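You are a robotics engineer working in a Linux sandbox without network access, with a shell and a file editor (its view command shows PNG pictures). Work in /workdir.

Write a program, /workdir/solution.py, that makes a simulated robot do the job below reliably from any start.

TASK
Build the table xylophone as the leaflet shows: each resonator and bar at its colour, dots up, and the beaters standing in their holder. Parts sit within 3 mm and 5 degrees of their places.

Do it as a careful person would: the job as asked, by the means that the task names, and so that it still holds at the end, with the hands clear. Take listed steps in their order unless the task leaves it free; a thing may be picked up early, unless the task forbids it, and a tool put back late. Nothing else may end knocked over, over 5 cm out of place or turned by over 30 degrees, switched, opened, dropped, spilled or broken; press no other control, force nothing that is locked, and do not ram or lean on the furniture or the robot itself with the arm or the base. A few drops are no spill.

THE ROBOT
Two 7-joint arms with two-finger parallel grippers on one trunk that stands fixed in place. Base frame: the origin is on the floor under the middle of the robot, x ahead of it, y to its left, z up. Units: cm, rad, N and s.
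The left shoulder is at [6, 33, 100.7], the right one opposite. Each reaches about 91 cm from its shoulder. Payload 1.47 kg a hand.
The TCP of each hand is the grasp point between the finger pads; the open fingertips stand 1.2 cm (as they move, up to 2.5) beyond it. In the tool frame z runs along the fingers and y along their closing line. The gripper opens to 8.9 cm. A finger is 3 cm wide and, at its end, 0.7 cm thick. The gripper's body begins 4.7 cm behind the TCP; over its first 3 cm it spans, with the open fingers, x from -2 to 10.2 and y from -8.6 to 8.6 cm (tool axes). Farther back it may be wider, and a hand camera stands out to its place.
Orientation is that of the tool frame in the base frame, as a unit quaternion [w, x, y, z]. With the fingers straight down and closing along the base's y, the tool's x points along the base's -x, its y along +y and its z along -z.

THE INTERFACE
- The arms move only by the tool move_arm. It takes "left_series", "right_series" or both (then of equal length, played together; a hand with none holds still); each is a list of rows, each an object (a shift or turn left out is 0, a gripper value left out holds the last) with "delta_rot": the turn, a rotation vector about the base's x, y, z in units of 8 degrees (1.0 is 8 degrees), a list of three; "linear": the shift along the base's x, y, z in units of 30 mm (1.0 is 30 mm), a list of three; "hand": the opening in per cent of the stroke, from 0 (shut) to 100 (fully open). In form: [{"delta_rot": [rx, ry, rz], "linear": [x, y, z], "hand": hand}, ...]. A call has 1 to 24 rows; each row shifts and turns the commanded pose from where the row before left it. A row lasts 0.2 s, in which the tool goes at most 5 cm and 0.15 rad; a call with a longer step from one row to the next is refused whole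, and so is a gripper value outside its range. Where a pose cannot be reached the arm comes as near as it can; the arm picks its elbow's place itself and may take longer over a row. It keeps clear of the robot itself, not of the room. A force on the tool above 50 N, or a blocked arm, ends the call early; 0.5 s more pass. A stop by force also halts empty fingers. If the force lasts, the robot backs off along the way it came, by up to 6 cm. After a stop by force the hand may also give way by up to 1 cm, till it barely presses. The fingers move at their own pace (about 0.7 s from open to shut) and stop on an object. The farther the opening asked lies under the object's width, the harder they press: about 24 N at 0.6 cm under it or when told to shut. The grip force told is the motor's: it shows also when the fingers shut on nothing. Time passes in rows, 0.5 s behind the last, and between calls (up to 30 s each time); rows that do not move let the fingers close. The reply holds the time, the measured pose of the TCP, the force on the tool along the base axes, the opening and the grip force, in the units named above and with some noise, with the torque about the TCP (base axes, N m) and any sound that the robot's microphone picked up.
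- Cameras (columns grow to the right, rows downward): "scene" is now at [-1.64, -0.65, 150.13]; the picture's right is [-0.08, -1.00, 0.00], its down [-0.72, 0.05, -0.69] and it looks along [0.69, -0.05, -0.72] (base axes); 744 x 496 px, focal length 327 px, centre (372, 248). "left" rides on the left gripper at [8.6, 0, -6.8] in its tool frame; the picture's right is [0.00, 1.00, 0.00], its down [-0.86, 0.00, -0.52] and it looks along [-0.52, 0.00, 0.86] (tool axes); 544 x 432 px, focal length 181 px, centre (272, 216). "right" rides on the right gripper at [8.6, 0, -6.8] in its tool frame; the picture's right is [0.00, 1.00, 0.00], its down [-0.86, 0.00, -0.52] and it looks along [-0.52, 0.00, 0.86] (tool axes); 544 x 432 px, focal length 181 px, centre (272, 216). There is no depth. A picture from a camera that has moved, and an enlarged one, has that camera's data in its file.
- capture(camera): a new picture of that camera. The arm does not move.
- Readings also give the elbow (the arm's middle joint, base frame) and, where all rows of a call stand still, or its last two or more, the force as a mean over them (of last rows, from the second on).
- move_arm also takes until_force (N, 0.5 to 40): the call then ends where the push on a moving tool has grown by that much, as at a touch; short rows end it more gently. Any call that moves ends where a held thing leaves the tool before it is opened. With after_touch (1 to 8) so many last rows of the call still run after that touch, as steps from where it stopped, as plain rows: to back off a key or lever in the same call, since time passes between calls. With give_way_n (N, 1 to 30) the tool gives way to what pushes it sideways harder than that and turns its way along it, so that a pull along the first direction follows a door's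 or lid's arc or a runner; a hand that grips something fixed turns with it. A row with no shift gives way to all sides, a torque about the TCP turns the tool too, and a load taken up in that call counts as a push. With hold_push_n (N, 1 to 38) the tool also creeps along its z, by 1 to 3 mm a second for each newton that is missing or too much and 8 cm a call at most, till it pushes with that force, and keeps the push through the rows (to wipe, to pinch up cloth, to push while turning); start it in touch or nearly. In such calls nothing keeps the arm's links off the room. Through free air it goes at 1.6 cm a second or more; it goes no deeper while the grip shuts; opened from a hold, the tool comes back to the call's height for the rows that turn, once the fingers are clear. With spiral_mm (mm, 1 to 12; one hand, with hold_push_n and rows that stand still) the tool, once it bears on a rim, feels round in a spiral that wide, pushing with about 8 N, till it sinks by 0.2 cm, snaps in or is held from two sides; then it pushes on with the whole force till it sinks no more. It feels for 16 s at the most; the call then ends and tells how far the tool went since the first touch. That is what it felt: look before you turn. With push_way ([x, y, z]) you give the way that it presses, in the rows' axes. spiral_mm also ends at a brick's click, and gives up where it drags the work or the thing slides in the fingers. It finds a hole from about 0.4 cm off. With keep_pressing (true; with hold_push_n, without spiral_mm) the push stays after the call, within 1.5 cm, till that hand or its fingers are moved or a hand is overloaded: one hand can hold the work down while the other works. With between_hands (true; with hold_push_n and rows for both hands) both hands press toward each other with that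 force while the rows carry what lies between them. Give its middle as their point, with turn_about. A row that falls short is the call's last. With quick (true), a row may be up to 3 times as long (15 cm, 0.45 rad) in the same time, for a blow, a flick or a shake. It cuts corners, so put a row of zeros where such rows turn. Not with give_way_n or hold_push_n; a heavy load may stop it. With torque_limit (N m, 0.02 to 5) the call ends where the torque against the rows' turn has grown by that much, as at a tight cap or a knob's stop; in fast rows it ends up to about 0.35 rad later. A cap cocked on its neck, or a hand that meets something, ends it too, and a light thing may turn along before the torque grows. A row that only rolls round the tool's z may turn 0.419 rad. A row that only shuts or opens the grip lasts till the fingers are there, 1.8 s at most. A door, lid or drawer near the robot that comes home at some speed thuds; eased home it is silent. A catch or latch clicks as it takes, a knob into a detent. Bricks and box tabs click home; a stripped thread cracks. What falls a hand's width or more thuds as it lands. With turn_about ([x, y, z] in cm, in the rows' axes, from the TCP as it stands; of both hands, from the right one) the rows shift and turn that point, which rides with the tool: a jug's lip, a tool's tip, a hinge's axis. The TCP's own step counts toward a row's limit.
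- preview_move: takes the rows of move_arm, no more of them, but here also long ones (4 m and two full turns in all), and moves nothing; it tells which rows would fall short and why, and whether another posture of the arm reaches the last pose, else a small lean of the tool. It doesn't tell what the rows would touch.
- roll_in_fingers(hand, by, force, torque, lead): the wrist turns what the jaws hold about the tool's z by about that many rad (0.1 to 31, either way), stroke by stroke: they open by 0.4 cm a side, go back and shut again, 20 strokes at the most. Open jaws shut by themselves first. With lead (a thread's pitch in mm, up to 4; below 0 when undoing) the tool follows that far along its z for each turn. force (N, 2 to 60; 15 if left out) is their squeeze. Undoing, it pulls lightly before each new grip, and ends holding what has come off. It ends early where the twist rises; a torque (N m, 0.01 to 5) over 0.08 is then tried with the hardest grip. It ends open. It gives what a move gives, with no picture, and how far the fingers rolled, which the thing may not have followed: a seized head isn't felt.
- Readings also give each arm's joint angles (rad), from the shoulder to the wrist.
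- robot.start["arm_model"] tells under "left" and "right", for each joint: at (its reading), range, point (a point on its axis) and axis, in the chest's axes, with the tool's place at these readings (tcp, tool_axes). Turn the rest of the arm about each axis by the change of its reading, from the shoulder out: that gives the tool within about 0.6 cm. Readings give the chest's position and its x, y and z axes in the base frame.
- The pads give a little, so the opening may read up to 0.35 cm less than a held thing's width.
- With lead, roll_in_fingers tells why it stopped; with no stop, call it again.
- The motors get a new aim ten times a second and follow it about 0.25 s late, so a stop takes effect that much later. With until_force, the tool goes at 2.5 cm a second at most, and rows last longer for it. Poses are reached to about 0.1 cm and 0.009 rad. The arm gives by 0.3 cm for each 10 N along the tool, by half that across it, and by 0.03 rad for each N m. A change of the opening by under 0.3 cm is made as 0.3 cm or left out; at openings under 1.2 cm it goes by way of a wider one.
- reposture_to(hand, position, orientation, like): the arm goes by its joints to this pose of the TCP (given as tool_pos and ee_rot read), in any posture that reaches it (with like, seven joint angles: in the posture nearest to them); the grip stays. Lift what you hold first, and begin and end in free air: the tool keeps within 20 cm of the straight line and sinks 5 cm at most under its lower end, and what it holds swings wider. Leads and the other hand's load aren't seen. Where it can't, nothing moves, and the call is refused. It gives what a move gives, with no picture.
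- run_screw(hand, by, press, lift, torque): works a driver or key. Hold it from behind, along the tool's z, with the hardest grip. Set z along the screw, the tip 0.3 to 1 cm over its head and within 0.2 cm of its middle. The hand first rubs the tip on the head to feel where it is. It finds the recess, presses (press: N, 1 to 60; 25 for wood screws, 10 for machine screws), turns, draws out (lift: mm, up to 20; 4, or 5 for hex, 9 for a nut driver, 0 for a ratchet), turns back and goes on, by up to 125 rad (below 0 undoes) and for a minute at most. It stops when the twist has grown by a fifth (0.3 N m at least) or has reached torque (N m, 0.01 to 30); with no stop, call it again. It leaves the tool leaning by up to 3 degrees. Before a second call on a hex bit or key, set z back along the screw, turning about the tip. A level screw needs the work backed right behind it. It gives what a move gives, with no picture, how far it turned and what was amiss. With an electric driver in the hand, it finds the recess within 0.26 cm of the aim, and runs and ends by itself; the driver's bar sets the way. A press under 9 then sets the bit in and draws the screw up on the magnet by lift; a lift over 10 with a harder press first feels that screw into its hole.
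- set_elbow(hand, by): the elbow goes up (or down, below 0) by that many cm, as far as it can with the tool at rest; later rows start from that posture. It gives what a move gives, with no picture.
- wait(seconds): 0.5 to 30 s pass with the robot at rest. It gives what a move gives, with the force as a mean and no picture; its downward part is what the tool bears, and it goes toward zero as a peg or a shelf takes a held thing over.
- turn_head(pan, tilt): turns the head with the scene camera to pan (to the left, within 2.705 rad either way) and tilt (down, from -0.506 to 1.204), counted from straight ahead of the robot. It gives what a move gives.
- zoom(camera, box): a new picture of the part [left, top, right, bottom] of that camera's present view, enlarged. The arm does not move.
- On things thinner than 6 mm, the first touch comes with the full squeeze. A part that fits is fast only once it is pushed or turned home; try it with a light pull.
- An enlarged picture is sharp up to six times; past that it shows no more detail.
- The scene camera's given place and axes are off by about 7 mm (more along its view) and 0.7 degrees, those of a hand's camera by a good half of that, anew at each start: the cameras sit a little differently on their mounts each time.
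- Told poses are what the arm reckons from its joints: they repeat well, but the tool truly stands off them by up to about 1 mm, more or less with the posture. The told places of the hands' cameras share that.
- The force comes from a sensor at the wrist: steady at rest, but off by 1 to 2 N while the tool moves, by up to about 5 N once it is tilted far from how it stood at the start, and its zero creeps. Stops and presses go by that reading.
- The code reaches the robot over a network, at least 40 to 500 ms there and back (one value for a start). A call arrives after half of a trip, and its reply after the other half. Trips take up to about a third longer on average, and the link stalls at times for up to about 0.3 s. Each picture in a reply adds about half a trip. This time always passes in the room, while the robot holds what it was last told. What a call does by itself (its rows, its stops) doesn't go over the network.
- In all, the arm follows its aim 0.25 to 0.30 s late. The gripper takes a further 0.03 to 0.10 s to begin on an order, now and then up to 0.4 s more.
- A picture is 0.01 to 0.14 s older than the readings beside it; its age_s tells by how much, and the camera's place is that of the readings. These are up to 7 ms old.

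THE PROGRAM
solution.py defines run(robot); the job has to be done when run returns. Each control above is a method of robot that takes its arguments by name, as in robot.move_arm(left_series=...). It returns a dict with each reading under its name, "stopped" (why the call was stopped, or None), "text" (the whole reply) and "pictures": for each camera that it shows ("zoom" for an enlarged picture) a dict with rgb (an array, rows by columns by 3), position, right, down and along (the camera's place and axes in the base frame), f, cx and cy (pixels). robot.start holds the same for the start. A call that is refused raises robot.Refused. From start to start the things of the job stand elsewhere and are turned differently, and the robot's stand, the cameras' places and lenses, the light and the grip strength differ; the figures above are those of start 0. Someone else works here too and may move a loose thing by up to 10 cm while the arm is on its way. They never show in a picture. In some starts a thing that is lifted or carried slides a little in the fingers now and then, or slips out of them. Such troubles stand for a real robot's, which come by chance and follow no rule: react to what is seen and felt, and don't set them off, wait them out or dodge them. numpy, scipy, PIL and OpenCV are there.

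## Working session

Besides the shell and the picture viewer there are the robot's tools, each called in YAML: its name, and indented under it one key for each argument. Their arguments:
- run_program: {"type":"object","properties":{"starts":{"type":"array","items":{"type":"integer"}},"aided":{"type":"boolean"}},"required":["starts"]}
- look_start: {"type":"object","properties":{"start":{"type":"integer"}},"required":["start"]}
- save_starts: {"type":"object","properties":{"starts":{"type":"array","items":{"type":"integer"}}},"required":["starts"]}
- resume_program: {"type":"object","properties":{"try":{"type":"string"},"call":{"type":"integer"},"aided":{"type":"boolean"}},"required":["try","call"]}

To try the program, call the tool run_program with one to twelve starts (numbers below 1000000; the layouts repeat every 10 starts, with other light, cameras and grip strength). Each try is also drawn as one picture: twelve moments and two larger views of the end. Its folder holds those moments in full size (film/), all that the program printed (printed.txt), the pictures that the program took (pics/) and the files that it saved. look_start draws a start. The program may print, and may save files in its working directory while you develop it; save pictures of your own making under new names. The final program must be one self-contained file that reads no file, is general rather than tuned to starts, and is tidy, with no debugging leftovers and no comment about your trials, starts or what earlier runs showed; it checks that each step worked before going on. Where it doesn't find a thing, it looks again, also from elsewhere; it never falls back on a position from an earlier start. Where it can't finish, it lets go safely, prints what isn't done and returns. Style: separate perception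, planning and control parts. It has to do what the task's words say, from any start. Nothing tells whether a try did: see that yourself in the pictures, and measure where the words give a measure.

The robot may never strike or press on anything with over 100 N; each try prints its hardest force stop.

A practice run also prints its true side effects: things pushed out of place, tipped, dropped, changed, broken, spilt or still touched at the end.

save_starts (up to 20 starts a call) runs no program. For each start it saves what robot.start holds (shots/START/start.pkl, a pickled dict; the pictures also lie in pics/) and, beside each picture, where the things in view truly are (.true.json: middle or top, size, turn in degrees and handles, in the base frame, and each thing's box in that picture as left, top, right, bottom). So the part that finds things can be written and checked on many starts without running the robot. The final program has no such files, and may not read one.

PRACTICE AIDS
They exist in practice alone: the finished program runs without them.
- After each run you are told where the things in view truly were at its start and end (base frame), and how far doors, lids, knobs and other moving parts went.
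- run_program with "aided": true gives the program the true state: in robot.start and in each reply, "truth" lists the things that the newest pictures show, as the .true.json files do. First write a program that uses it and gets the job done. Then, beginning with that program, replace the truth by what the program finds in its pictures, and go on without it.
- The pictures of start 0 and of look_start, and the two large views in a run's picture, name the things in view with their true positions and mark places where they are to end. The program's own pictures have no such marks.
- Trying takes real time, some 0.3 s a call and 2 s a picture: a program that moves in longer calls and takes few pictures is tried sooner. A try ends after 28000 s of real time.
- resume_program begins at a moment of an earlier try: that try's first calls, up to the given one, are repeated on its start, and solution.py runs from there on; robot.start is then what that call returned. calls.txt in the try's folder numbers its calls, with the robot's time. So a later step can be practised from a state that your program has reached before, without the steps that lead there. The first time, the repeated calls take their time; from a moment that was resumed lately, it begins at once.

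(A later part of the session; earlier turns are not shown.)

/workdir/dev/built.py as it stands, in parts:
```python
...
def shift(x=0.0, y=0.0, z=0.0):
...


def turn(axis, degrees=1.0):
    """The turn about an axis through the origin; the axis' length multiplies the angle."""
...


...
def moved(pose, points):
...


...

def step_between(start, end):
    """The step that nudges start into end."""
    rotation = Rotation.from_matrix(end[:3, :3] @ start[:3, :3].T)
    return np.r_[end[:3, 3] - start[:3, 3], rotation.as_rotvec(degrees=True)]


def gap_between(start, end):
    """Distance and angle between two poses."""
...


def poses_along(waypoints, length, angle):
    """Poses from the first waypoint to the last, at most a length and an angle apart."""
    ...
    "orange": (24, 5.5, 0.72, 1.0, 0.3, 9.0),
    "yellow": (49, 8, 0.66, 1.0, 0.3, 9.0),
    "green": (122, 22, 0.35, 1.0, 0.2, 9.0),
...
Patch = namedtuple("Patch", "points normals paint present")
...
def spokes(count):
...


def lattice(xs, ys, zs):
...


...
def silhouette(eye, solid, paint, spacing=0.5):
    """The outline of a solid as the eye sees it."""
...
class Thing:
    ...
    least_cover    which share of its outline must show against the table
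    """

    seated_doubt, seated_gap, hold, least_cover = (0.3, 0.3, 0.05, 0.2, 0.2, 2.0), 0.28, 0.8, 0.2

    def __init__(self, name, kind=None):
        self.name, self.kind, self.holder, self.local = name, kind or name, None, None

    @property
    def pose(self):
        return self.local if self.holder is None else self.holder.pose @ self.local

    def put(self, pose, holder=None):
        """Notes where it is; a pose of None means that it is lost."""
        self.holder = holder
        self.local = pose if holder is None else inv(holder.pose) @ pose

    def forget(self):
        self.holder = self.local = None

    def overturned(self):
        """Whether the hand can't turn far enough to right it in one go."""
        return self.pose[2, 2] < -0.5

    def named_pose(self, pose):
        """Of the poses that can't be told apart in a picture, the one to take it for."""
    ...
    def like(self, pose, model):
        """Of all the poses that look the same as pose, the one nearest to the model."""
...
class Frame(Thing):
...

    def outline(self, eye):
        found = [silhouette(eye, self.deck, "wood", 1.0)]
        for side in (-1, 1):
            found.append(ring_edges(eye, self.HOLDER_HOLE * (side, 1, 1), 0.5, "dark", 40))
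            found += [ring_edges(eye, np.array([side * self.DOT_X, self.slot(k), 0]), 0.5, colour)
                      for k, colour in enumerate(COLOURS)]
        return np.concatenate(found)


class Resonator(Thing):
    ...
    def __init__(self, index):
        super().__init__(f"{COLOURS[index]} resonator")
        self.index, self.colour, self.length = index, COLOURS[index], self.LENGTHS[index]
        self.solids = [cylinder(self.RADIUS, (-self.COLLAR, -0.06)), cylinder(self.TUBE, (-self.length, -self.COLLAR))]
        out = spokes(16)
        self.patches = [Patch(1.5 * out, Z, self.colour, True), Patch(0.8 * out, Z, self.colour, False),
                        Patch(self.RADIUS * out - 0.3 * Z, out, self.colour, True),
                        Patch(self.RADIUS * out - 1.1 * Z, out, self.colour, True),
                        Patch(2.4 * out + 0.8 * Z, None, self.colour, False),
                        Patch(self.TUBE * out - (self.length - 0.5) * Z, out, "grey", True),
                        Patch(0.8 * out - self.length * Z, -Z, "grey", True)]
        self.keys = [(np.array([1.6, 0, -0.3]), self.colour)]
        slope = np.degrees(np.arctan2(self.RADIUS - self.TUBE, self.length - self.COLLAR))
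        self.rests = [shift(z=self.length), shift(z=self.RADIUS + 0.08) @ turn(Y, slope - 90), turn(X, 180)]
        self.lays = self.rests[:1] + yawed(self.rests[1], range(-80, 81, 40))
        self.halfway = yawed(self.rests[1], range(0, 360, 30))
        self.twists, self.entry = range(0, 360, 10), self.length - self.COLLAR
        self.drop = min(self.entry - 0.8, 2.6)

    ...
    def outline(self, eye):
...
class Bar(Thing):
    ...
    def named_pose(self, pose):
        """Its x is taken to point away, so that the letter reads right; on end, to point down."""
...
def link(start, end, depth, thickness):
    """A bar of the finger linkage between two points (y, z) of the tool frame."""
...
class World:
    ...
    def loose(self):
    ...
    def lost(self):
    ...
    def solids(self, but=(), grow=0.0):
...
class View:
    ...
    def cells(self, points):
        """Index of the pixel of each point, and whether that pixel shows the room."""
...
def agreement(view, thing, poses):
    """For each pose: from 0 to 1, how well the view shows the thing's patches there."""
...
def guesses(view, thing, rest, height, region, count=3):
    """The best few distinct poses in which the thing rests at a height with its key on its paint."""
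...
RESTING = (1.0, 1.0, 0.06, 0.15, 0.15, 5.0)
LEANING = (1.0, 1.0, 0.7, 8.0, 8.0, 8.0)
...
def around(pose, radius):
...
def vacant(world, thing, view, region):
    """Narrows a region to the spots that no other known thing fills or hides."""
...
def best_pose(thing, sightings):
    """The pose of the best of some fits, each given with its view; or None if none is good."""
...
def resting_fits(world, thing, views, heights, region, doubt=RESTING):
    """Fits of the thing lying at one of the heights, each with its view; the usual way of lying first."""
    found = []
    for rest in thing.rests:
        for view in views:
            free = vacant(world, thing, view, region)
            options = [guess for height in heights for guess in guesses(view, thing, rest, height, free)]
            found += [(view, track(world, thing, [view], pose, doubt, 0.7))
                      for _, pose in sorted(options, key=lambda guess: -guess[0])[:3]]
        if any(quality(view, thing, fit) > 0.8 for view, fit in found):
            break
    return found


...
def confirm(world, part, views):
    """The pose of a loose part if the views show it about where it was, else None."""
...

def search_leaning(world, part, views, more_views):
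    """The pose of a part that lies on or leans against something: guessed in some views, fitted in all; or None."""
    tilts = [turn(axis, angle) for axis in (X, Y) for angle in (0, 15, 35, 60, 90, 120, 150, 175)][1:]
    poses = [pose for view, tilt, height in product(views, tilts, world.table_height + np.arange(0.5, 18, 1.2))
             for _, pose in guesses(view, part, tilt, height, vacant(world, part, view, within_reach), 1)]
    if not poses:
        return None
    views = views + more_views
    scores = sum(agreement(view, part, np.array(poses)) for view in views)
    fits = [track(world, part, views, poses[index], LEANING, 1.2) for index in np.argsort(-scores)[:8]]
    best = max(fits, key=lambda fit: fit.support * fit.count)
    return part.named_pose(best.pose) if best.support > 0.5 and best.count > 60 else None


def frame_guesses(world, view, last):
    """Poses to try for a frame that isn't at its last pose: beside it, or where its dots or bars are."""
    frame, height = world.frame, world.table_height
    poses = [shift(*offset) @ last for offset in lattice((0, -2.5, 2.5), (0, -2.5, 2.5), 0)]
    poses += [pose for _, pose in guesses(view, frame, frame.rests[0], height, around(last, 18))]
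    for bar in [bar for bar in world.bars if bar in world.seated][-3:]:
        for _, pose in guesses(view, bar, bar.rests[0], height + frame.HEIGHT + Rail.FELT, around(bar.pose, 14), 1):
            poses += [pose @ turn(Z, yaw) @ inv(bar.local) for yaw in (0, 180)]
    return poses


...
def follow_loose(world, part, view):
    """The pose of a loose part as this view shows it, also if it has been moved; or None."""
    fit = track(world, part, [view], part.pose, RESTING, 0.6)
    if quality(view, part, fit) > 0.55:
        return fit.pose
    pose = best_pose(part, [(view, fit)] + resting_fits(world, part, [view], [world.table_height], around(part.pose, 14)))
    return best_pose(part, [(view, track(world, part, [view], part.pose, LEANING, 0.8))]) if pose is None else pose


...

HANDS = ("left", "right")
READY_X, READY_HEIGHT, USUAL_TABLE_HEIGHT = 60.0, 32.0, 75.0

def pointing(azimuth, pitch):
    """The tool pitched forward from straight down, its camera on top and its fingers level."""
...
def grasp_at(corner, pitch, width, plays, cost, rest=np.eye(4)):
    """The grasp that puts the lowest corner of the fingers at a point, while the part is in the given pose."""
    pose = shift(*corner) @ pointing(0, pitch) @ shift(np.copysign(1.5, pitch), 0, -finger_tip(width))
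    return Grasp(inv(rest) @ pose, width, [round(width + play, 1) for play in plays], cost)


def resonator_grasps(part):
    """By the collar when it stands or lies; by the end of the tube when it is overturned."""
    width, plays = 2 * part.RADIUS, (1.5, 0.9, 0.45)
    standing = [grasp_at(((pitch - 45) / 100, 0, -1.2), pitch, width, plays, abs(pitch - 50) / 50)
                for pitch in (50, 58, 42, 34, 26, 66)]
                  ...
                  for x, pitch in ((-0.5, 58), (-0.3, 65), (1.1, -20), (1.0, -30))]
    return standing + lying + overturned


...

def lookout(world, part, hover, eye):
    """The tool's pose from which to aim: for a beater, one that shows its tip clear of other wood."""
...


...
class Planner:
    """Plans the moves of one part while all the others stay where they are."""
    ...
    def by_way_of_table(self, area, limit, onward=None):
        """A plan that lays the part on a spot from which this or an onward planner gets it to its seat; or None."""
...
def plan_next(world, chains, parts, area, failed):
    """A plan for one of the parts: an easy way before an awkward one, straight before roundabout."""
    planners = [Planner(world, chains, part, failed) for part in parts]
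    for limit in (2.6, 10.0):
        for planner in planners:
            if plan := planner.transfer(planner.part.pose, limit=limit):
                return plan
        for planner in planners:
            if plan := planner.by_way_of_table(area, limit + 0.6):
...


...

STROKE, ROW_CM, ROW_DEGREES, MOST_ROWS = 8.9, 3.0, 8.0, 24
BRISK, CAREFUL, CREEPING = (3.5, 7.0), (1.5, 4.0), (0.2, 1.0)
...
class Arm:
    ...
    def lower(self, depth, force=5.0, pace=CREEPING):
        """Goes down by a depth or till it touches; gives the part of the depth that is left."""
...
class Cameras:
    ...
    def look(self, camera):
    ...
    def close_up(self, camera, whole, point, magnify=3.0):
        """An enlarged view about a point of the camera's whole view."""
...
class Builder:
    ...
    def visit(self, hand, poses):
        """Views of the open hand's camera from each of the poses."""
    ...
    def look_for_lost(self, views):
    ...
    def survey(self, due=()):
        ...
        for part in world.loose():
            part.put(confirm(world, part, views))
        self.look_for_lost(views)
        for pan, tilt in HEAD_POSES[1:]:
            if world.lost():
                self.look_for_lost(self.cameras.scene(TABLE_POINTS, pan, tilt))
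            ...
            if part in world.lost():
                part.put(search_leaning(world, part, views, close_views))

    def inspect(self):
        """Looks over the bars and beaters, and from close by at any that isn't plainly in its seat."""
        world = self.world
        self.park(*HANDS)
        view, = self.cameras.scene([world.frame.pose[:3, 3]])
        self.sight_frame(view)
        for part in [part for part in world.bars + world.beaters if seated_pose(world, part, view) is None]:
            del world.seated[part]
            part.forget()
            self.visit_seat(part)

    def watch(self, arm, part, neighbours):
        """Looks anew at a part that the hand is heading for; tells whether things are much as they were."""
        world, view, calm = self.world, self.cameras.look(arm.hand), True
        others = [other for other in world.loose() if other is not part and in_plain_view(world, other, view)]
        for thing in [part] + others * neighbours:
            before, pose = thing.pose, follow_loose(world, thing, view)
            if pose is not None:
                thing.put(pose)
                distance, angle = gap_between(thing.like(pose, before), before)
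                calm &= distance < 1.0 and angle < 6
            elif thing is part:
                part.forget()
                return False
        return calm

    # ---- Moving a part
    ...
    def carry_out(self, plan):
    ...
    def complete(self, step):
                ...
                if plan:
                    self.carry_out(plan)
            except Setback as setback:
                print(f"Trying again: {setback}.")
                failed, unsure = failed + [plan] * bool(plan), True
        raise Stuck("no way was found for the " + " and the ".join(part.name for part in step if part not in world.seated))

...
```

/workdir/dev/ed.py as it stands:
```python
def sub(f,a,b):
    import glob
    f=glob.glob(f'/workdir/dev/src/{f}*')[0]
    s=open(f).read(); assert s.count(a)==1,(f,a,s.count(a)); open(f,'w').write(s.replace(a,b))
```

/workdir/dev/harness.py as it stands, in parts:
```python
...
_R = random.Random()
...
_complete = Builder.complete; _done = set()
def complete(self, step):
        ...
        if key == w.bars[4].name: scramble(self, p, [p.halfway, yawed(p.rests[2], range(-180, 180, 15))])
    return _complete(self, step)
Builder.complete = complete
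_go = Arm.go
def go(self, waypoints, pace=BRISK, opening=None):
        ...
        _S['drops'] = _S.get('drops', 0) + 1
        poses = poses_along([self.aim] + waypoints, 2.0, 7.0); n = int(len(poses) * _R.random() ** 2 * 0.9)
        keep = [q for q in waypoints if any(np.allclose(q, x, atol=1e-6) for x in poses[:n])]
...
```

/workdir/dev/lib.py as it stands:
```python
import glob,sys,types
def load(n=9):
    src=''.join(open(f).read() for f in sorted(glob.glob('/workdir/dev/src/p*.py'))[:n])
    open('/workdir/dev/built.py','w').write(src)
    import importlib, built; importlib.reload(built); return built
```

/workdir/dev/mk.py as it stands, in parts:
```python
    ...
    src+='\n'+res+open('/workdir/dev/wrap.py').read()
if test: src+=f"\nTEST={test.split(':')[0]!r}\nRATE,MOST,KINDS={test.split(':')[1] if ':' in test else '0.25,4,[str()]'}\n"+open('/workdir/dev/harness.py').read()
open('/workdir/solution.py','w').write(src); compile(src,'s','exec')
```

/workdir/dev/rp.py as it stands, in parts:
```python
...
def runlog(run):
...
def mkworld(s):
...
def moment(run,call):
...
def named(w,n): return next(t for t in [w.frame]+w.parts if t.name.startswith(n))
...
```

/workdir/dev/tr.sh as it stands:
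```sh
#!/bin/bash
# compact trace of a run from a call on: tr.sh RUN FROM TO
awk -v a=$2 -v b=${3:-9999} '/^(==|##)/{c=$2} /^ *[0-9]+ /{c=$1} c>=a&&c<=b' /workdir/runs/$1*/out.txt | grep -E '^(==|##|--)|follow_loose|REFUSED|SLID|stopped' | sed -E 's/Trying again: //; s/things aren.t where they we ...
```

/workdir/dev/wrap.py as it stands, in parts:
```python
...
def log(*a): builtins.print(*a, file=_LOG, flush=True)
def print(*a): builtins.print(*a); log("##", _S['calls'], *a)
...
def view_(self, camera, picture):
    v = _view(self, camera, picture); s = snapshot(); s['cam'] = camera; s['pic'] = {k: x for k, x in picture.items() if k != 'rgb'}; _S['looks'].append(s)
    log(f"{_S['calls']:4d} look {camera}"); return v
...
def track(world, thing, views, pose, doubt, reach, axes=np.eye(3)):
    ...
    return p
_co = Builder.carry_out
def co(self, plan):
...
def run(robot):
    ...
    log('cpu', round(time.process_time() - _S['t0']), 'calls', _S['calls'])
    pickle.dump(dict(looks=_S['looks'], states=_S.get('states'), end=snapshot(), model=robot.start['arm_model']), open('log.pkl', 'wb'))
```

```bash
cd /workdir/dev; python3 zv.py 5 45 "023_start37:342:teal res" "023_start37:337:teal res" "023_start37:407:teal res" "023_start37:409:teal res" "023_start37:421:teal res" "023_start36:90:yellow res" "023_start36:115:yellow res" "023_start36:122:yellow res" "023_start36:44:red res" "023_start36:237:red res" 2>&1 | tail -3; cp m.png m1.png; python3 ov.py 3 0.75 - 023_start36:44 023_start36:46 023_start36:122 023_start36:237 023_start33:$(grep 'look scene' ../runs/023_start33/out.txt | tail -3 | head -1 | awk '{print $1}') 023_start32:$(grep 'look scene' ../runs/023_start32/out.txt | tail -3 | head -1 | awk '{print $1}')
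```

```text
(no output)
```

View /workdir/dev/m1.png

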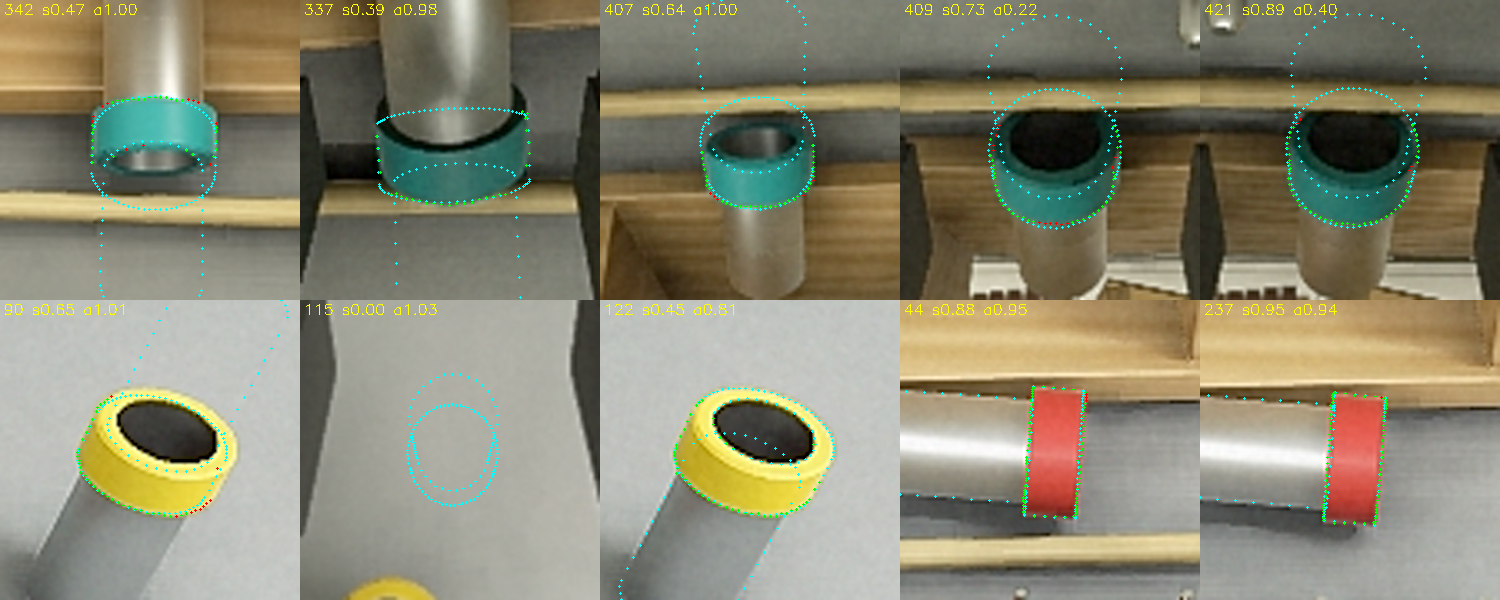

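View /workdir/dev/m.png

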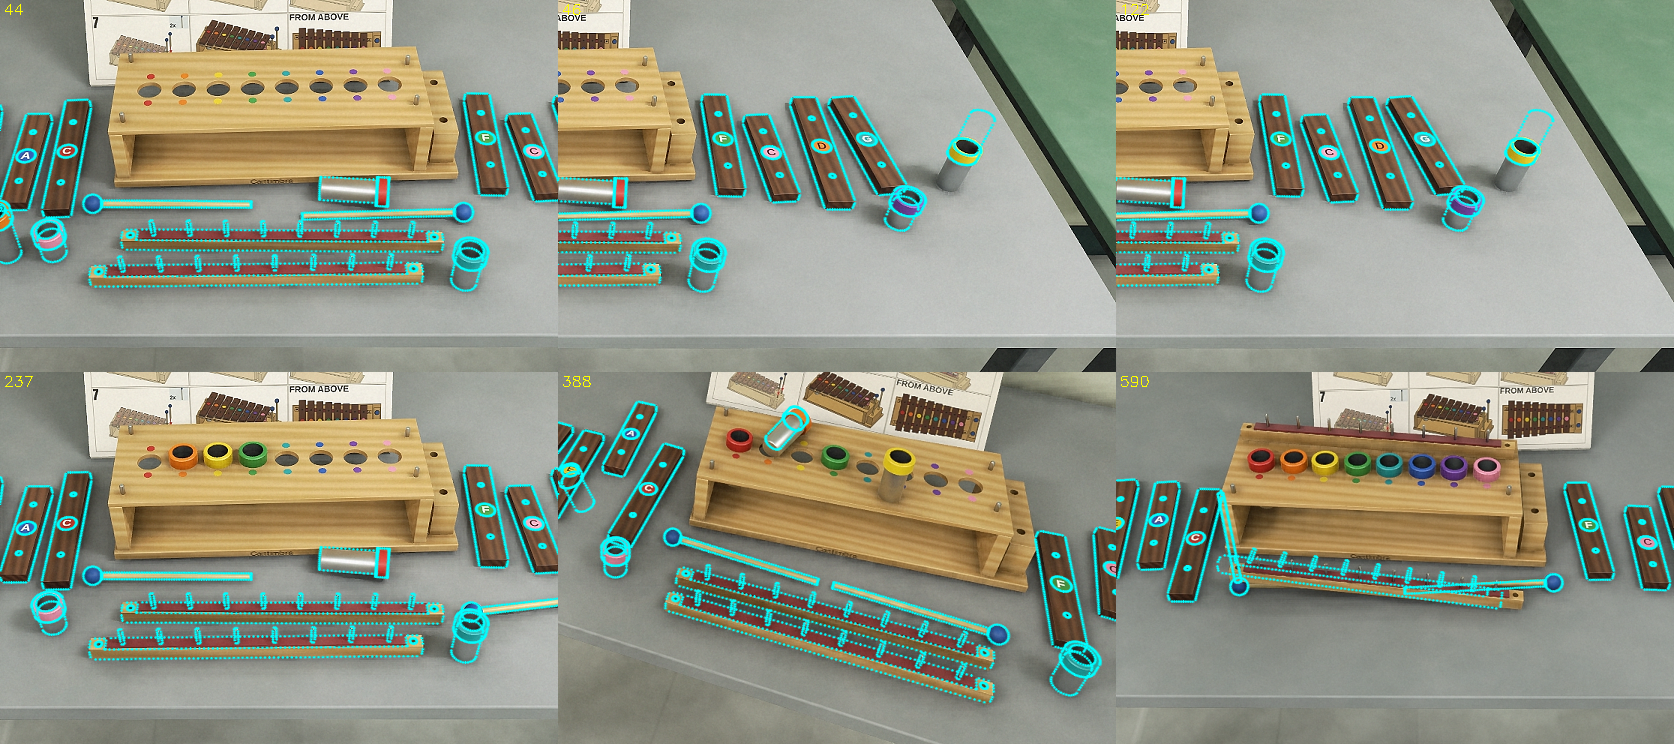

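```bash
cd /workdir/dev; cat > t46.py <<'E'
from rp import *
def hsv(v,P):
    i,sh=v.cells(P); c=v.image.reshape(-1,3)[i[sh]]; return cv2.cvtColor(c[None],cv2.COLOR_RGB2HSV)[0] if len(c) else np.zeros((0,3))
Y_,W_=[],[]
for r in [f'021_start3{i}' for i in range(10)]+['020_start25','020_start27','020_start28','020_start29']:
    d,L=runlog(r); first=min(L['states']); w,_=mkworld(L['states'][first]); p=named(w,'yellow res'); o=[]
    for l in [l for l in L['looks'] if l['cam']=='scene' and l['pic']['f']>500 and l['call']<=first][-3:]:
        v=moment(r,l['call'])[2]; h=hsv(v,moved(p.pose,1.5*spokes(24))); wd=hsv(v,moved(w.frame.pose,lattice((-6.5,-5,5,6.5),np.linspace(-15,15,20),0)))
        if len(h)>20: o.append(f"ring {np.median(h,axis=0)}")
        if len(wd)>70: o.append(f"wood {np.percentile(wd[:,0],(5,50,95))} sat{np.percentile(wd[:,1],(5,95))}")
    print(r,*o)
E
python3 t46.py
```

```text
021_start30 wood [36.07 36.65 37.37] sat[0.42 0.52] ring [49.3   0.72  1.68]
021_start31 wood [35.45 36.42 37.06] sat[0.43 0.52] ring [49.84  0.71  1.7 ]
021_start32 wood [35.27 36.28 37.13] sat[0.43 0.53] ring [49.92  0.74  1.79]
021_start33 wood [35.9  37.35 38.83] sat[0.43 0.52] ring [50.86  0.75  1.72]
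021_start34 wood [36.61 37.68 38.74] sat[0.41 0.51] ring [51.41  0.64  1.68]
021_start35 wood [37.83 38.38 39.08] sat[0.4  0.49] ring [51.71  0.62  1.56]
021_start36 wood [36.94 38.2  39.08] sat[0.39 0.5 ]
021_start37 wood [35.3  36.23 37.62] sat[0.43 0.54] ring [50.71  0.77  1.76]
021_start38 wood [35.21 36.34 37.48] sat[0.43 0.52] ring [49.46  0.7   1.7 ]
021_start39 wood [36.46 37.31 38.24] sat[0.41 0.51] ring [50.95  0.62  1.58]
020_start25 wood [32.41 33.31 34.43] sat[0.47 0.55] ring [48.13  0.75  2.01]
020_start27 wood [34.08 34.96 36.09] sat[0.44 0.54] ring [49.84  0.75  1.79]
020_start28 wood [35.52 36.4  38.31] sat[0.43 0.53] ring [51.41  0.67  1.68]
020_start29 wood [36.44 37.26 37.9 ] sat[0.43 0.52] ring [49.9   0.69  1.65]
```

```bash
cd /workdir/runs; for r in 023_start32 023_start36; do grep -B7 -m1 'out of reach' $r/out.txt | cut -c1-150; done; cd ../dev; ./tr.sh 023_start32 20 300 | grep -v -E ' fl .* s(0\.[789]|1\.0)' | head -42
```

```text
 260 t510 move r n1 [55.9  24.67 79.59] az38.1 p50.4 r0.3 w3.36 F[-0.1, -0.2, 0.3]   
 261 t511 move r n3 [56.01 24.67 81.62] az38.1 p50.4 r0.3 w3.36 F[-0.1, -0.2, 0.0]   
 262 t516 move r n20 [ 76.36 -11.43  91.38] az27.7 p51.2 r-0.3 w3.36 F[-3.3, 5.0, 11.9]   
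 263 t522 move r n24 [59.17 18.9  89.55] az35.8 p49.4 r0.3 w3.31 F[-0.2, -0.4, 0.1]   
 264 t528 move r n24 [59.15 18.88 84.7 ] az35.8 p49.3 r0.3 w3.31 F[-0.2, -0.2, 0.0] G  
 265 t532 move r n24 [59.2  18.94 81.79] az35.7 p49.2 r0.4 w3.31 F[-0.1, 0.0, 0.6] G stopped in row 17 (right hand): the force on the tool changed by 
 266 t533 move r n1 [59.2  18.94 81.79] az35.7 p49.2 r0.4 w4.96 F[-0.2, -0.3, 0.1]   
## 266 Trying again: the right arm didn't get through: out of reach.
       follow_held green resonator [-0.01 -0.01 -0.03 -0.    0.01  0.  ] s1.00 n92
  79 t130 move l n2 [57.95 44.34 82.69] az3.5 p50.0 r-0.0 w3.47 F[0.3, -0.1, 0.5]   
  80 t133 move l n13 [58.06 44.37 81.77] az3.6 p50.1 r-0.1 w3.47 F[0.3, -0.1, 1.2] G stopped in row 11 (left hand): the force on the tool changed by a
  81 t134 move l n1 [58.06 44.37 81.77] az3.7 p49.8 r-0.1 w4.97 F[0.3, -0.4, 0.8]   
  82 t135 move l n4 [58.02 44.32 85.73] az3.7 p50.0 r-0.1 w4.97 F[0.4, -0.3, 0.5]   
  83 look left
       follow_loose green resonator [ 0.11 -0.02 -0.01  0.    0.   -0.  ] s0.97 n98
## 83 Trying again: the left arm didn't get through: out of reach.
== 27 red res left c0.3/0.0 pick [ 56.3 -30.8 83.8] az-41.2 p50.0 o5.0 place [78.1 17.9 86.5] az-23.5 p50.0
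 fl yellow res [ 0.2 0.0 -0. 0. -0. -0. ] s0.3 n40
## 30 MOVED.
== 37 red res left c0.3/0.0 pick [ 56.5 -30.7 83.8 ] az-46.5 p50.0 o5.0 place [78.1 17.7 86.5] az-13.5 p49.9
 fl yellow res [ 0.2 0.0 -0. 0. -0. -0. ] s0.3 n37
## 40 MOVED.
== 47 red res left c0.3/0.0 pick [ 56.6 -30.7 83.7] az-52.2 p50.0 o5.0 place [78.2 18.0 86.5] az-33.5 p50.0
 fl yellow res [ 0.2 0.0 -0. 0. -0. -0. ] s0.3 n42
 fl yellow res [ 0.2 -0.1 -0.6 5.0 -1.6 -0. ] s0.4 n48
== 69 orange res left c0.5/0.0 pick [53.3 32.4 82.9] az-3.1 p50.0 o5.0 place [77.8 13.5 87.5] az-3.0 p49.9
== 92 yellow res right c0.4/0.0 pick [ 54.2 -46.1 82.1] az-1.9 p50.0 o5.0 place [77.7 8.6 86.5] az36.8 p50.0
== 113 green res left c0.6/0.0 pick [53.5 45.9 81.7 ] az2.7 p50.0 o5.0 place [77.3 5.3 87.4] az-23.4 p50.0
## 127 DROPPED green res [53.5 46. 85.3]
## 127 dropped.
== 134 green res left c0.6/0.0 pick [53.5 45.7 81.7] az9.2 p50.0 o5.0 place [77.5 5.6 86.6] az-43.4 p49.9
== 156 teal res right c0.3/0.0 pick [ 56.6 -20.1 81.0] az19.4 p50.0 o5.0 place [77.3 0.2 86.6] az36.7 p49.8
== 178 blue res left c0.5/0.0 pick [60.3 37.5 80.3] az-8.4 p50.0 o5.0 place [77.1 -2.8 86.4] az-43.3 p50.0
 SLID [-0.1 0.1 -0.0 0.0 -0.0 0. ]
== 199 purple res right c0.4/0.0 pick [ 58.2 -38.5 79.8] az1.4 p50.0 o5.0 place [76.8 -8.0 86.5 ] az36.8 p49.9
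## 213 DROPPED purple res [75.7 -9.7 92.4]
## 213 dropped.
== 251 pink res right c0.2/0.0 pick [56.0 24.7 79.6] az38.4 p50.0 o5.0 place [ 76.5 -12.0 86.5] az26.7 p50.0
 265 t532 move r n24 [59.2 18.9 81.7] az35.7 p49.2 w3.3 F[-0.1, 0.0, 0.6] G STOP force
## 266 the right arm didn't get through: out of reach.
```

```bash
cd /workdir/dev; export OMP_NUM_THREADS=1; cat > /tmp/e.py <<'E'
from ed import sub
import glob
sub('p2','"yellow": (49, 8, 0.66, 1.0, 0.3, 9.0)','"yellow": (50, 6.5, 0.52, 1.0, 0.3, 9.0)')
sub('p2','''                        Patch(self.TUBE * out - (self.length - 0.5) * Z, out, "grey", True),
''','''                        Patch(self.TUBE * out - (self.length - 0.5) * Z, out, "grey", True),
                        Patch(self.TUBE * out - (self.COLLAR + 0.9) * Z, out, self.colour, False),
''')
sub('p2','''    def outline(self, eye):
        return np.concatenate([silhouette(eye, self.solids[0], self.colour, 0.3),
''','''    def outline(self, eye):
        """The collar's underside isn't painted, so the collar is outlined as if seen from no lower."""
        level = np.maximum(eye, (-np.inf, -np.inf, 0.01 - self.COLLAR))
        return np.concatenate([silhouette(level, self.solids[0], self.colour, 0.3),
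''')
sub('p2','''    def overturned(self):
        """Whether the hand''','''    def leaning(self, table_height):
        """Whether it lies in none of its rests, but on or against something."""
        return not any(abs(self.pose[2, 3] - table_height - rest[2, 3]) < 0.35
                       and abs(np.arccos(np.clip(self.pose[2, 2], -1, 1)) - np.arccos(rest[2, 2])) < 0.05
                       for rest in self.rests)

    def overturned(self):
        """Whether the hand''')
sub('p3','''            options = [guess for height in heights for guess in guesses(view, thing, rest, height, free)]
            found += [(view, track(world, thing, [view], pose, doubt, 0.7))
                      for _, pose in sorted(options, key=lambda guess: -guess[0])[:3]]
''','''            options = [guess for height in heights for guess in guesses(view, thing, rest, height, free)]
            poses = [pose for _, pose in sorted(options, key=lambda guess: -guess[0])[:3]]
            if rest is not thing.rests[0]:
                poses += [turned_about(pose, moved(pose, thing.solids[0].pose[:3, 3])) for pose in poses]
            found += [(view, track(world, thing, [view], pose, doubt, 0.7)) for pose in poses]
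''')
sub('p1','''def step_between(''','''def turned_about(pose, point):
    """The pose after half a turn about the upright through a point."""
    return shift(*point) @ turn(Z, 180) @ shift(*-point) @ pose


def step_between(''')
s=open(glob.glob('src/p3*')[0]).read(); a=s.index('def search_leaning('); b=s.index('def frame_guesses')
sub('p3',s[a:b],'''def best_in_all(world, part, views, poses):
    """The pose, fitted from one of these, that suits all the views best; or None. Leaning must fit clearly better."""
    rated = []
    for pose, (doubt, reach, weight) in product(poses, ((RESTING, 0.7, 1.0), (LEANING, 1.2, 0.8))):
        fit = track(world, part, views, pose, doubt, reach)
        merit = fit.support * np.mean([agreement(view, part, fit.pose[None])[0] for view in views])
        if merit > 0.4 and fit.count > 30 and fit.cover > 0.8 * part.least_cover:
            rated.append((weight * merit * fit.count, fit.pose))
    return part.named_pose(max(rated, key=lambda option: option[0])[1]) if rated else None


def search_closely(world, part, views):
    """The pose of a part from close views of where it was seen; or None."""
    fits = resting_fits(world, part, views, [world.table_height], around(part.pose, 14))
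    fits.sort(key=lambda sighting: -sighting[1].support * sighting[1].count)
    return best_in_all(world, part, views, [part.pose] + [fit.pose for _, fit in fits[:6]])


def search_leaning(world, part, views, more_views=()):
    """The pose of a part that lies on or against something: guessed in some views, fitted in all; or None."""
    tilts = [turn(axis, angle) for axis in (X, Y) for angle in (0, 15, 35, 60, 90, 120, 150, 175)][1:]
    poses = [pose for view, tilt, height in product(views, tilts, world.table_height + np.arange(0.5, 18, 1.2))
             for _, pose in guesses(view, part, tilt, height, vacant(world, part, view, within_reach), 1)]
    if not poses:
        return None
    views = [*views, *more_views]
    scores = sum(agreement(view, part, np.array(poses)) for view in views)
    return best_in_all(world, part, views, [poses[index] for index in np.argsort(-scores)[:8]])


''')
sub('p3','''    pose = best_pose(part, [(view, fit)] + resting_fits(world, part, [view], [world.table_height], around(part.pose, 14)))
    return best_pose(part, [(view, track(world, part, [view], part.pose, LEANING, 0.8))]) if pose is None else pose
''','''    elsewhere = resting_fits(world, part, [view], [world.table_height], around(part.pose, 14))
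    return best_pose(part, [(view, fit)] + elsewhere)
''')
sub('p4','''[round(width + play, 1) for play in plays], cost)''','''[round(min(width + play, STROKE), 1) for play in plays], cost)''')
sub('p4','''HANDS = ("left", "right")
''','''HANDS, STROKE = ("left", "right"), 8.9
''')
sub('p5','''STROKE, ROW_CM, ROW_DEGREES, MOST_ROWS = 8.9, 3.0, 8.0, 24''','''ROW_CM, ROW_DEGREES, MOST_ROWS = 3.0, 8.0, 24''')
sub('p4','''    """By the collar when it stands or lies; by the end of the tube when it is overturned."""''','''    """By the collar when it stands or lies, by the tube when it is overturned, or by both its ends."""''')
sub('p4','''    return standing + lying + overturned
''','''    endwise = [grasp_at((-1.5, part.length / 2, -depth), 0, part.length, (1.5, 0.7), 1.5 - depth, turn(X, 90))
               for depth in (0.6, 0.0)]
    return standing + lying + overturned + endwise
''')
sub('p4','''def lookout(''','''def stray_viewpoints(world, point):
    """The nearer hand, and two poses from which it sees a point from different sides."""
    spot = shift(*point[:2], world.table_height + 26)
    return HANDS[int(point[1] < 0)], [spot @ turn(Z, azimuth) @ shift(-18) @ pointing(0, 50) for azimuth in (-40, 40)]


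def lookout(''')
sub('p4','''    planners = [Planner(world, chains, part, failed) for part in parts]
    for limit''','''    planners = [Planner(world, chains, part, failed) for part in parts]
    for planner in planners:
        troublesome = planner.part.leaning(world.table_height) or len(planner.failed) > 2
        if troublesome and (plan := planner.by_way_of_table(area, 10.0)):
            return plan
    for limit''')
sub('p6','''            part.put(confirm(world, part, views))
        self.look_for_lost(views)
''','''            part.put(confirm(world, part, views))
        strays = world.lost()
        self.look_for_lost(views)
''')
sub('p6','''                part.put(search_leaning(world, part, views, close_views))
''','''                part.put(search_leaning(world, part, views, close_views))
        for part in world.loose():
            if part in strays and (due or abs(part.pose[2, 2] - part.rests[0][2, 2]) > 0.1):
                with suppress(Setback):
                    self.examine(part)

    def examine(self, part):
        """Looks from two sides at a part that has strayed, since one view can't tell how it lies."""
        world, middle = self.world, moved(part.pose, part.middle)
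        hand, poses = stray_viewpoints(world, middle)
        views = [self.cameras.close_up(hand, view, middle, 2.5) for view in self.visit(hand, poses)]
        pose = search_closely(world, part, views)
        part.put(search_leaning(world, part, views) if pose is None else pose)
''')
sub('p3','moved(pose, thing.solids[0].pose[:3, 3])','moved(pose, thing.middle)')
sub('p2','''    def put(self, pose, holder=None):''','''    @property
    def middle(self):
        return self.solids[0].pose[:3, 3]

    def put(self, pose, holder=None):''')
sub('p6','''            before, pose = thing.pose, follow_loose(world, thing, view)
            if pose is not None:
                thing.put(pose)
                distance, angle = gap_between(thing.like(pose, before), before)
                calm &= distance < 1.0 and angle < 6
            elif thing is part:
                part.forget()
                return False
        return calm
''','''            pose = follow_loose(world, thing, view)
            if pose is not None:
                distance, angle = gap_between(thing.like(pose, thing.pose), thing.pose)
                thing.put(pose if distance < 1.0 and angle < 10 else None)
            elif thing is part:
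                part.forget()
            if thing in world.lost():
                return False
        return True
''')
sub('p6','world, view, calm = self.world, self.cameras.look(arm.hand), True','world, view = self.world, self.cameras.look(arm.hand)')
sub('p6','''                    self.carry_out(plan)
            except Setback as setback:
                print(f"Trying again: {setback}.")
                failed, unsure''','''                    self.carry_out(plan)
                    failed = [other for other in failed if other.part is not plan.part]
            except Setback as setback:
                print(f"Trying again: {setback}.")
                failed, unsure''')
s=open('wrap.py').read()
s=s.replace("s['cam'] = camera;","s['cam'] = camera; s['truth'] = self.link.readings.get('truth');")
s=s.replace("_co = Builder.carry_out","""_ex = Builder.examine
def ex(self, part):
    a = part.pose; t = time.process_time(); _ex(self, part); p = part.local; _S.setdefault('exams', []).append((_S['calls'], part.name))
    log(f"-- {_S['calls']} exam {part.name} {a[:3,3]} z{a[:3,2]} ->", None if p is None else f"{p[:3,3]} z{p[:3,2]} {'LEAN' * part.leaning(self.world.table_height)}", f"{time.process_time()-t:.0f}s")
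Builder.examine = ex
_co = Builder.carry_out""").replace("states=_S.get('states'),","states=_S.get('states'), exams=_S.get('exams', []),")
open('wrap.py','w').write(s)
s=open('harness.py').read()
s=s.replace("poses = poses_along([self.aim] + waypoints, 2.0, 7.0); n = int(len(poses) * _R.random() ** 2 * 0.9)","poses = poses_along([self.aim] + waypoints, 1.0, 7.0); n = min(int(len(poses) * 0.8), _R.randrange(0, 17))")
s=s.replace("    return _complete(self, step)\n","""    try: return _complete(self, step)
    except Stuck as e:
        if isinstance(step[0], Rail): raise
        print('STUCK', e)
        if step[0] is w.beaters[0]: raise
""")
open('harness.py','w').write(s)
E
PYTHONPATH=. python3 /tmp/e.py; python3 sv.py 016_start22 021_start3{0,2,4,5,6,9} 023_start32 023_start36 | cut -c1-200; python3 t44.py "022_start30:139,140:pink res" "023_start37:342:teal res"; python3 t40.py 021_start36 023_start33
```

```text
016_start22 14 ['beater 1 0.83 [ 65.62 -19.96] -88', 'beater 2 0.75 [65.08 19.76] 91']
021_start30 19 ['beater 1 0.90 [68.62 21.44] 82', 'beater 2 0.88 [ 69.73 -18.97] -85']
021_start32 13 ['beater 1 0.86 [65.22 19.72] 92', 'beater 2 0.82 [ 65.78 -19.99] -88']
021_start34 13 ['beater 1 0.89 [66.35 19.2 ] 106', 'beater 2 0.74 [ 68.09 -20.72] -84']
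021_start35 13 ['beater 1 0.80 [ 65.81 -20.77] -89', 'beater 2 0.77 [65.28 20.87] 90']
021_start36 12 ['beater 1 0.91 [66.99 22.56] 91', 'beater 2 0.86 [ 65.48 -21.66] -90']
021_start39 12 ['beater 1 0.97 [66.2  19.05] 93', 'beater 2 0.80 [ 65.69 -20.92] -90']
023_start32 14 ['beater 1 0.88 [65.23 19.74] 92', 'beater 2 0.80 [ 65.77 -19.96] -88']
023_start36 11 ['beater 1 0.90 [66.98 22.54] 91', 'beater 2 0.88 [ 65.46 -21.67] -90']
022_start30:139,140:pink res
  139 rest1 [55.39 30.57] z[-0.99  0.06  0.13] a0.98 s0.84 n92 q0.84 cov0.69
  140 rest1 [55.4  30.57] z[-0.99  0.05  0.13] a0.97 s0.82 n89 q0.81 cov0.66
023_start37:342:teal res
  342 rest1 [68.72 -9.  ] z[ 1.   -0.05  0.08] a1.03 s0.40 n32 q0.39 cov0.26
021_start36 [263, 264, 265] [278, 283, 285, 287, 292, 294, 296]
  purple resonator lean (array([81.19, -9.07, 85.76]), array([ 0.01,  1.  , -0.06]), array([0.84, 0.03, 0.54])) 19Traceback (most recent call last):
  File "/workdir/dev/t40.py", line 7, in <module>
    last=max(L['states']); cs=[c for c in sc if c>last][:3]; hv=[l['call'] for l in looks if l['cam']!='scene' and l['call']>cs[-1]][:7]
                                                                                                                             ~~^^^^
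IndexError: list index out of range
```

```bash
cd /workdir/dev; ls; wc -l src/*.py; cat mk.py; ls runs 2>/dev/null | tail -5; ls /workdir
```

```text
b1.py
b2.py
b3.py
b4.py
b5.py
b6.py
b7.py
ba.pkl
base9.txt
built.py
c1.py
cal.pkl
data.py
e1.py
e2.py
e3.py
e4.py
e5.py
e6.py
e7.py
ed.py
harness.py
k2.py
k3.py
kin.py
lay.pkl
lib.py
m.png
m1.png
m2.png
meas.py
mk.py
mont.py
new9.txt
new9b.txt
o1
o1.txt
o2
o2.txt
ov.py
rp.py
rv.py
sm.py
src
src_v1
src_v2
src_v3
src_v4
sv.py
t1.py
t10.py
t11.py
t12.py
t13.py
t14.py
t15.py
t16.py
t17.py
t18.py
t19.py
t2.py
t20.py
t21.py
t22.py
t23.py
t24.py
t25.py
t26.py
t27.py
t28.py
t29.py
t3.py
t30.py
t31.py
t32.py
t32_a.pkl
t32_b.pkl
t33.py
t34.py
t35.py
t36.py
t37.py
t38.py
t39.py
t4.py
t40.py
t41.py
t42.py
t43.py
t44.py
t45.py
t46.py
t5.py
t6.py
t7.py
t8.py
t9.py
tr.sh
viz.py
wrap.py
xlib.py
zv.py
  155 src/p1_geometry.py
  442 src/p2_things.py
  409 src/p3_perception.py
  446 src/p4_planning.py
  153 src/p5_control.py
  396 src/p6_job.py
 2001 total
"""mk.py [final | RUN CALL]"""
import glob,sys,pickle,base64
src=''.join(open(f).read() for f in sorted(glob.glob('/workdir/dev/src/p*.py')))
test=None
if sys.argv[1:2]==['test']: test=sys.argv[2]; del sys.argv[1:3]
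if sys.argv[1:]!=['final']:
    res='RESUME=None\n'
    if sys.argv[1:]:
        L=pickle.load(open(glob.glob(f'/workdir/runs/{sys.argv[1]}*')[0]+'/log.pkl','rb')); s=L['states'][int(sys.argv[2])]; s['model']=L['model']
        res=f"import base64,pickle\nRESUME=pickle.loads(base64.b64decode({base64.b64encode(pickle.dumps(s))!r}))\n"
    src+='\n'+res+open('/workdir/dev/wrap.py').read()
if test: src+=f"\nTEST={test.split(':')[0]!r}\nRATE,MOST,KINDS={test.split(':')[1] if ':' in test else '0.25,4,[str()]'}\n"+open('/workdir/dev/harness.py').read()
open('/workdir/solution.py','w').write(src); compile(src,'s','exec')
dev
pics
runs
shots
solution.py
start0
```

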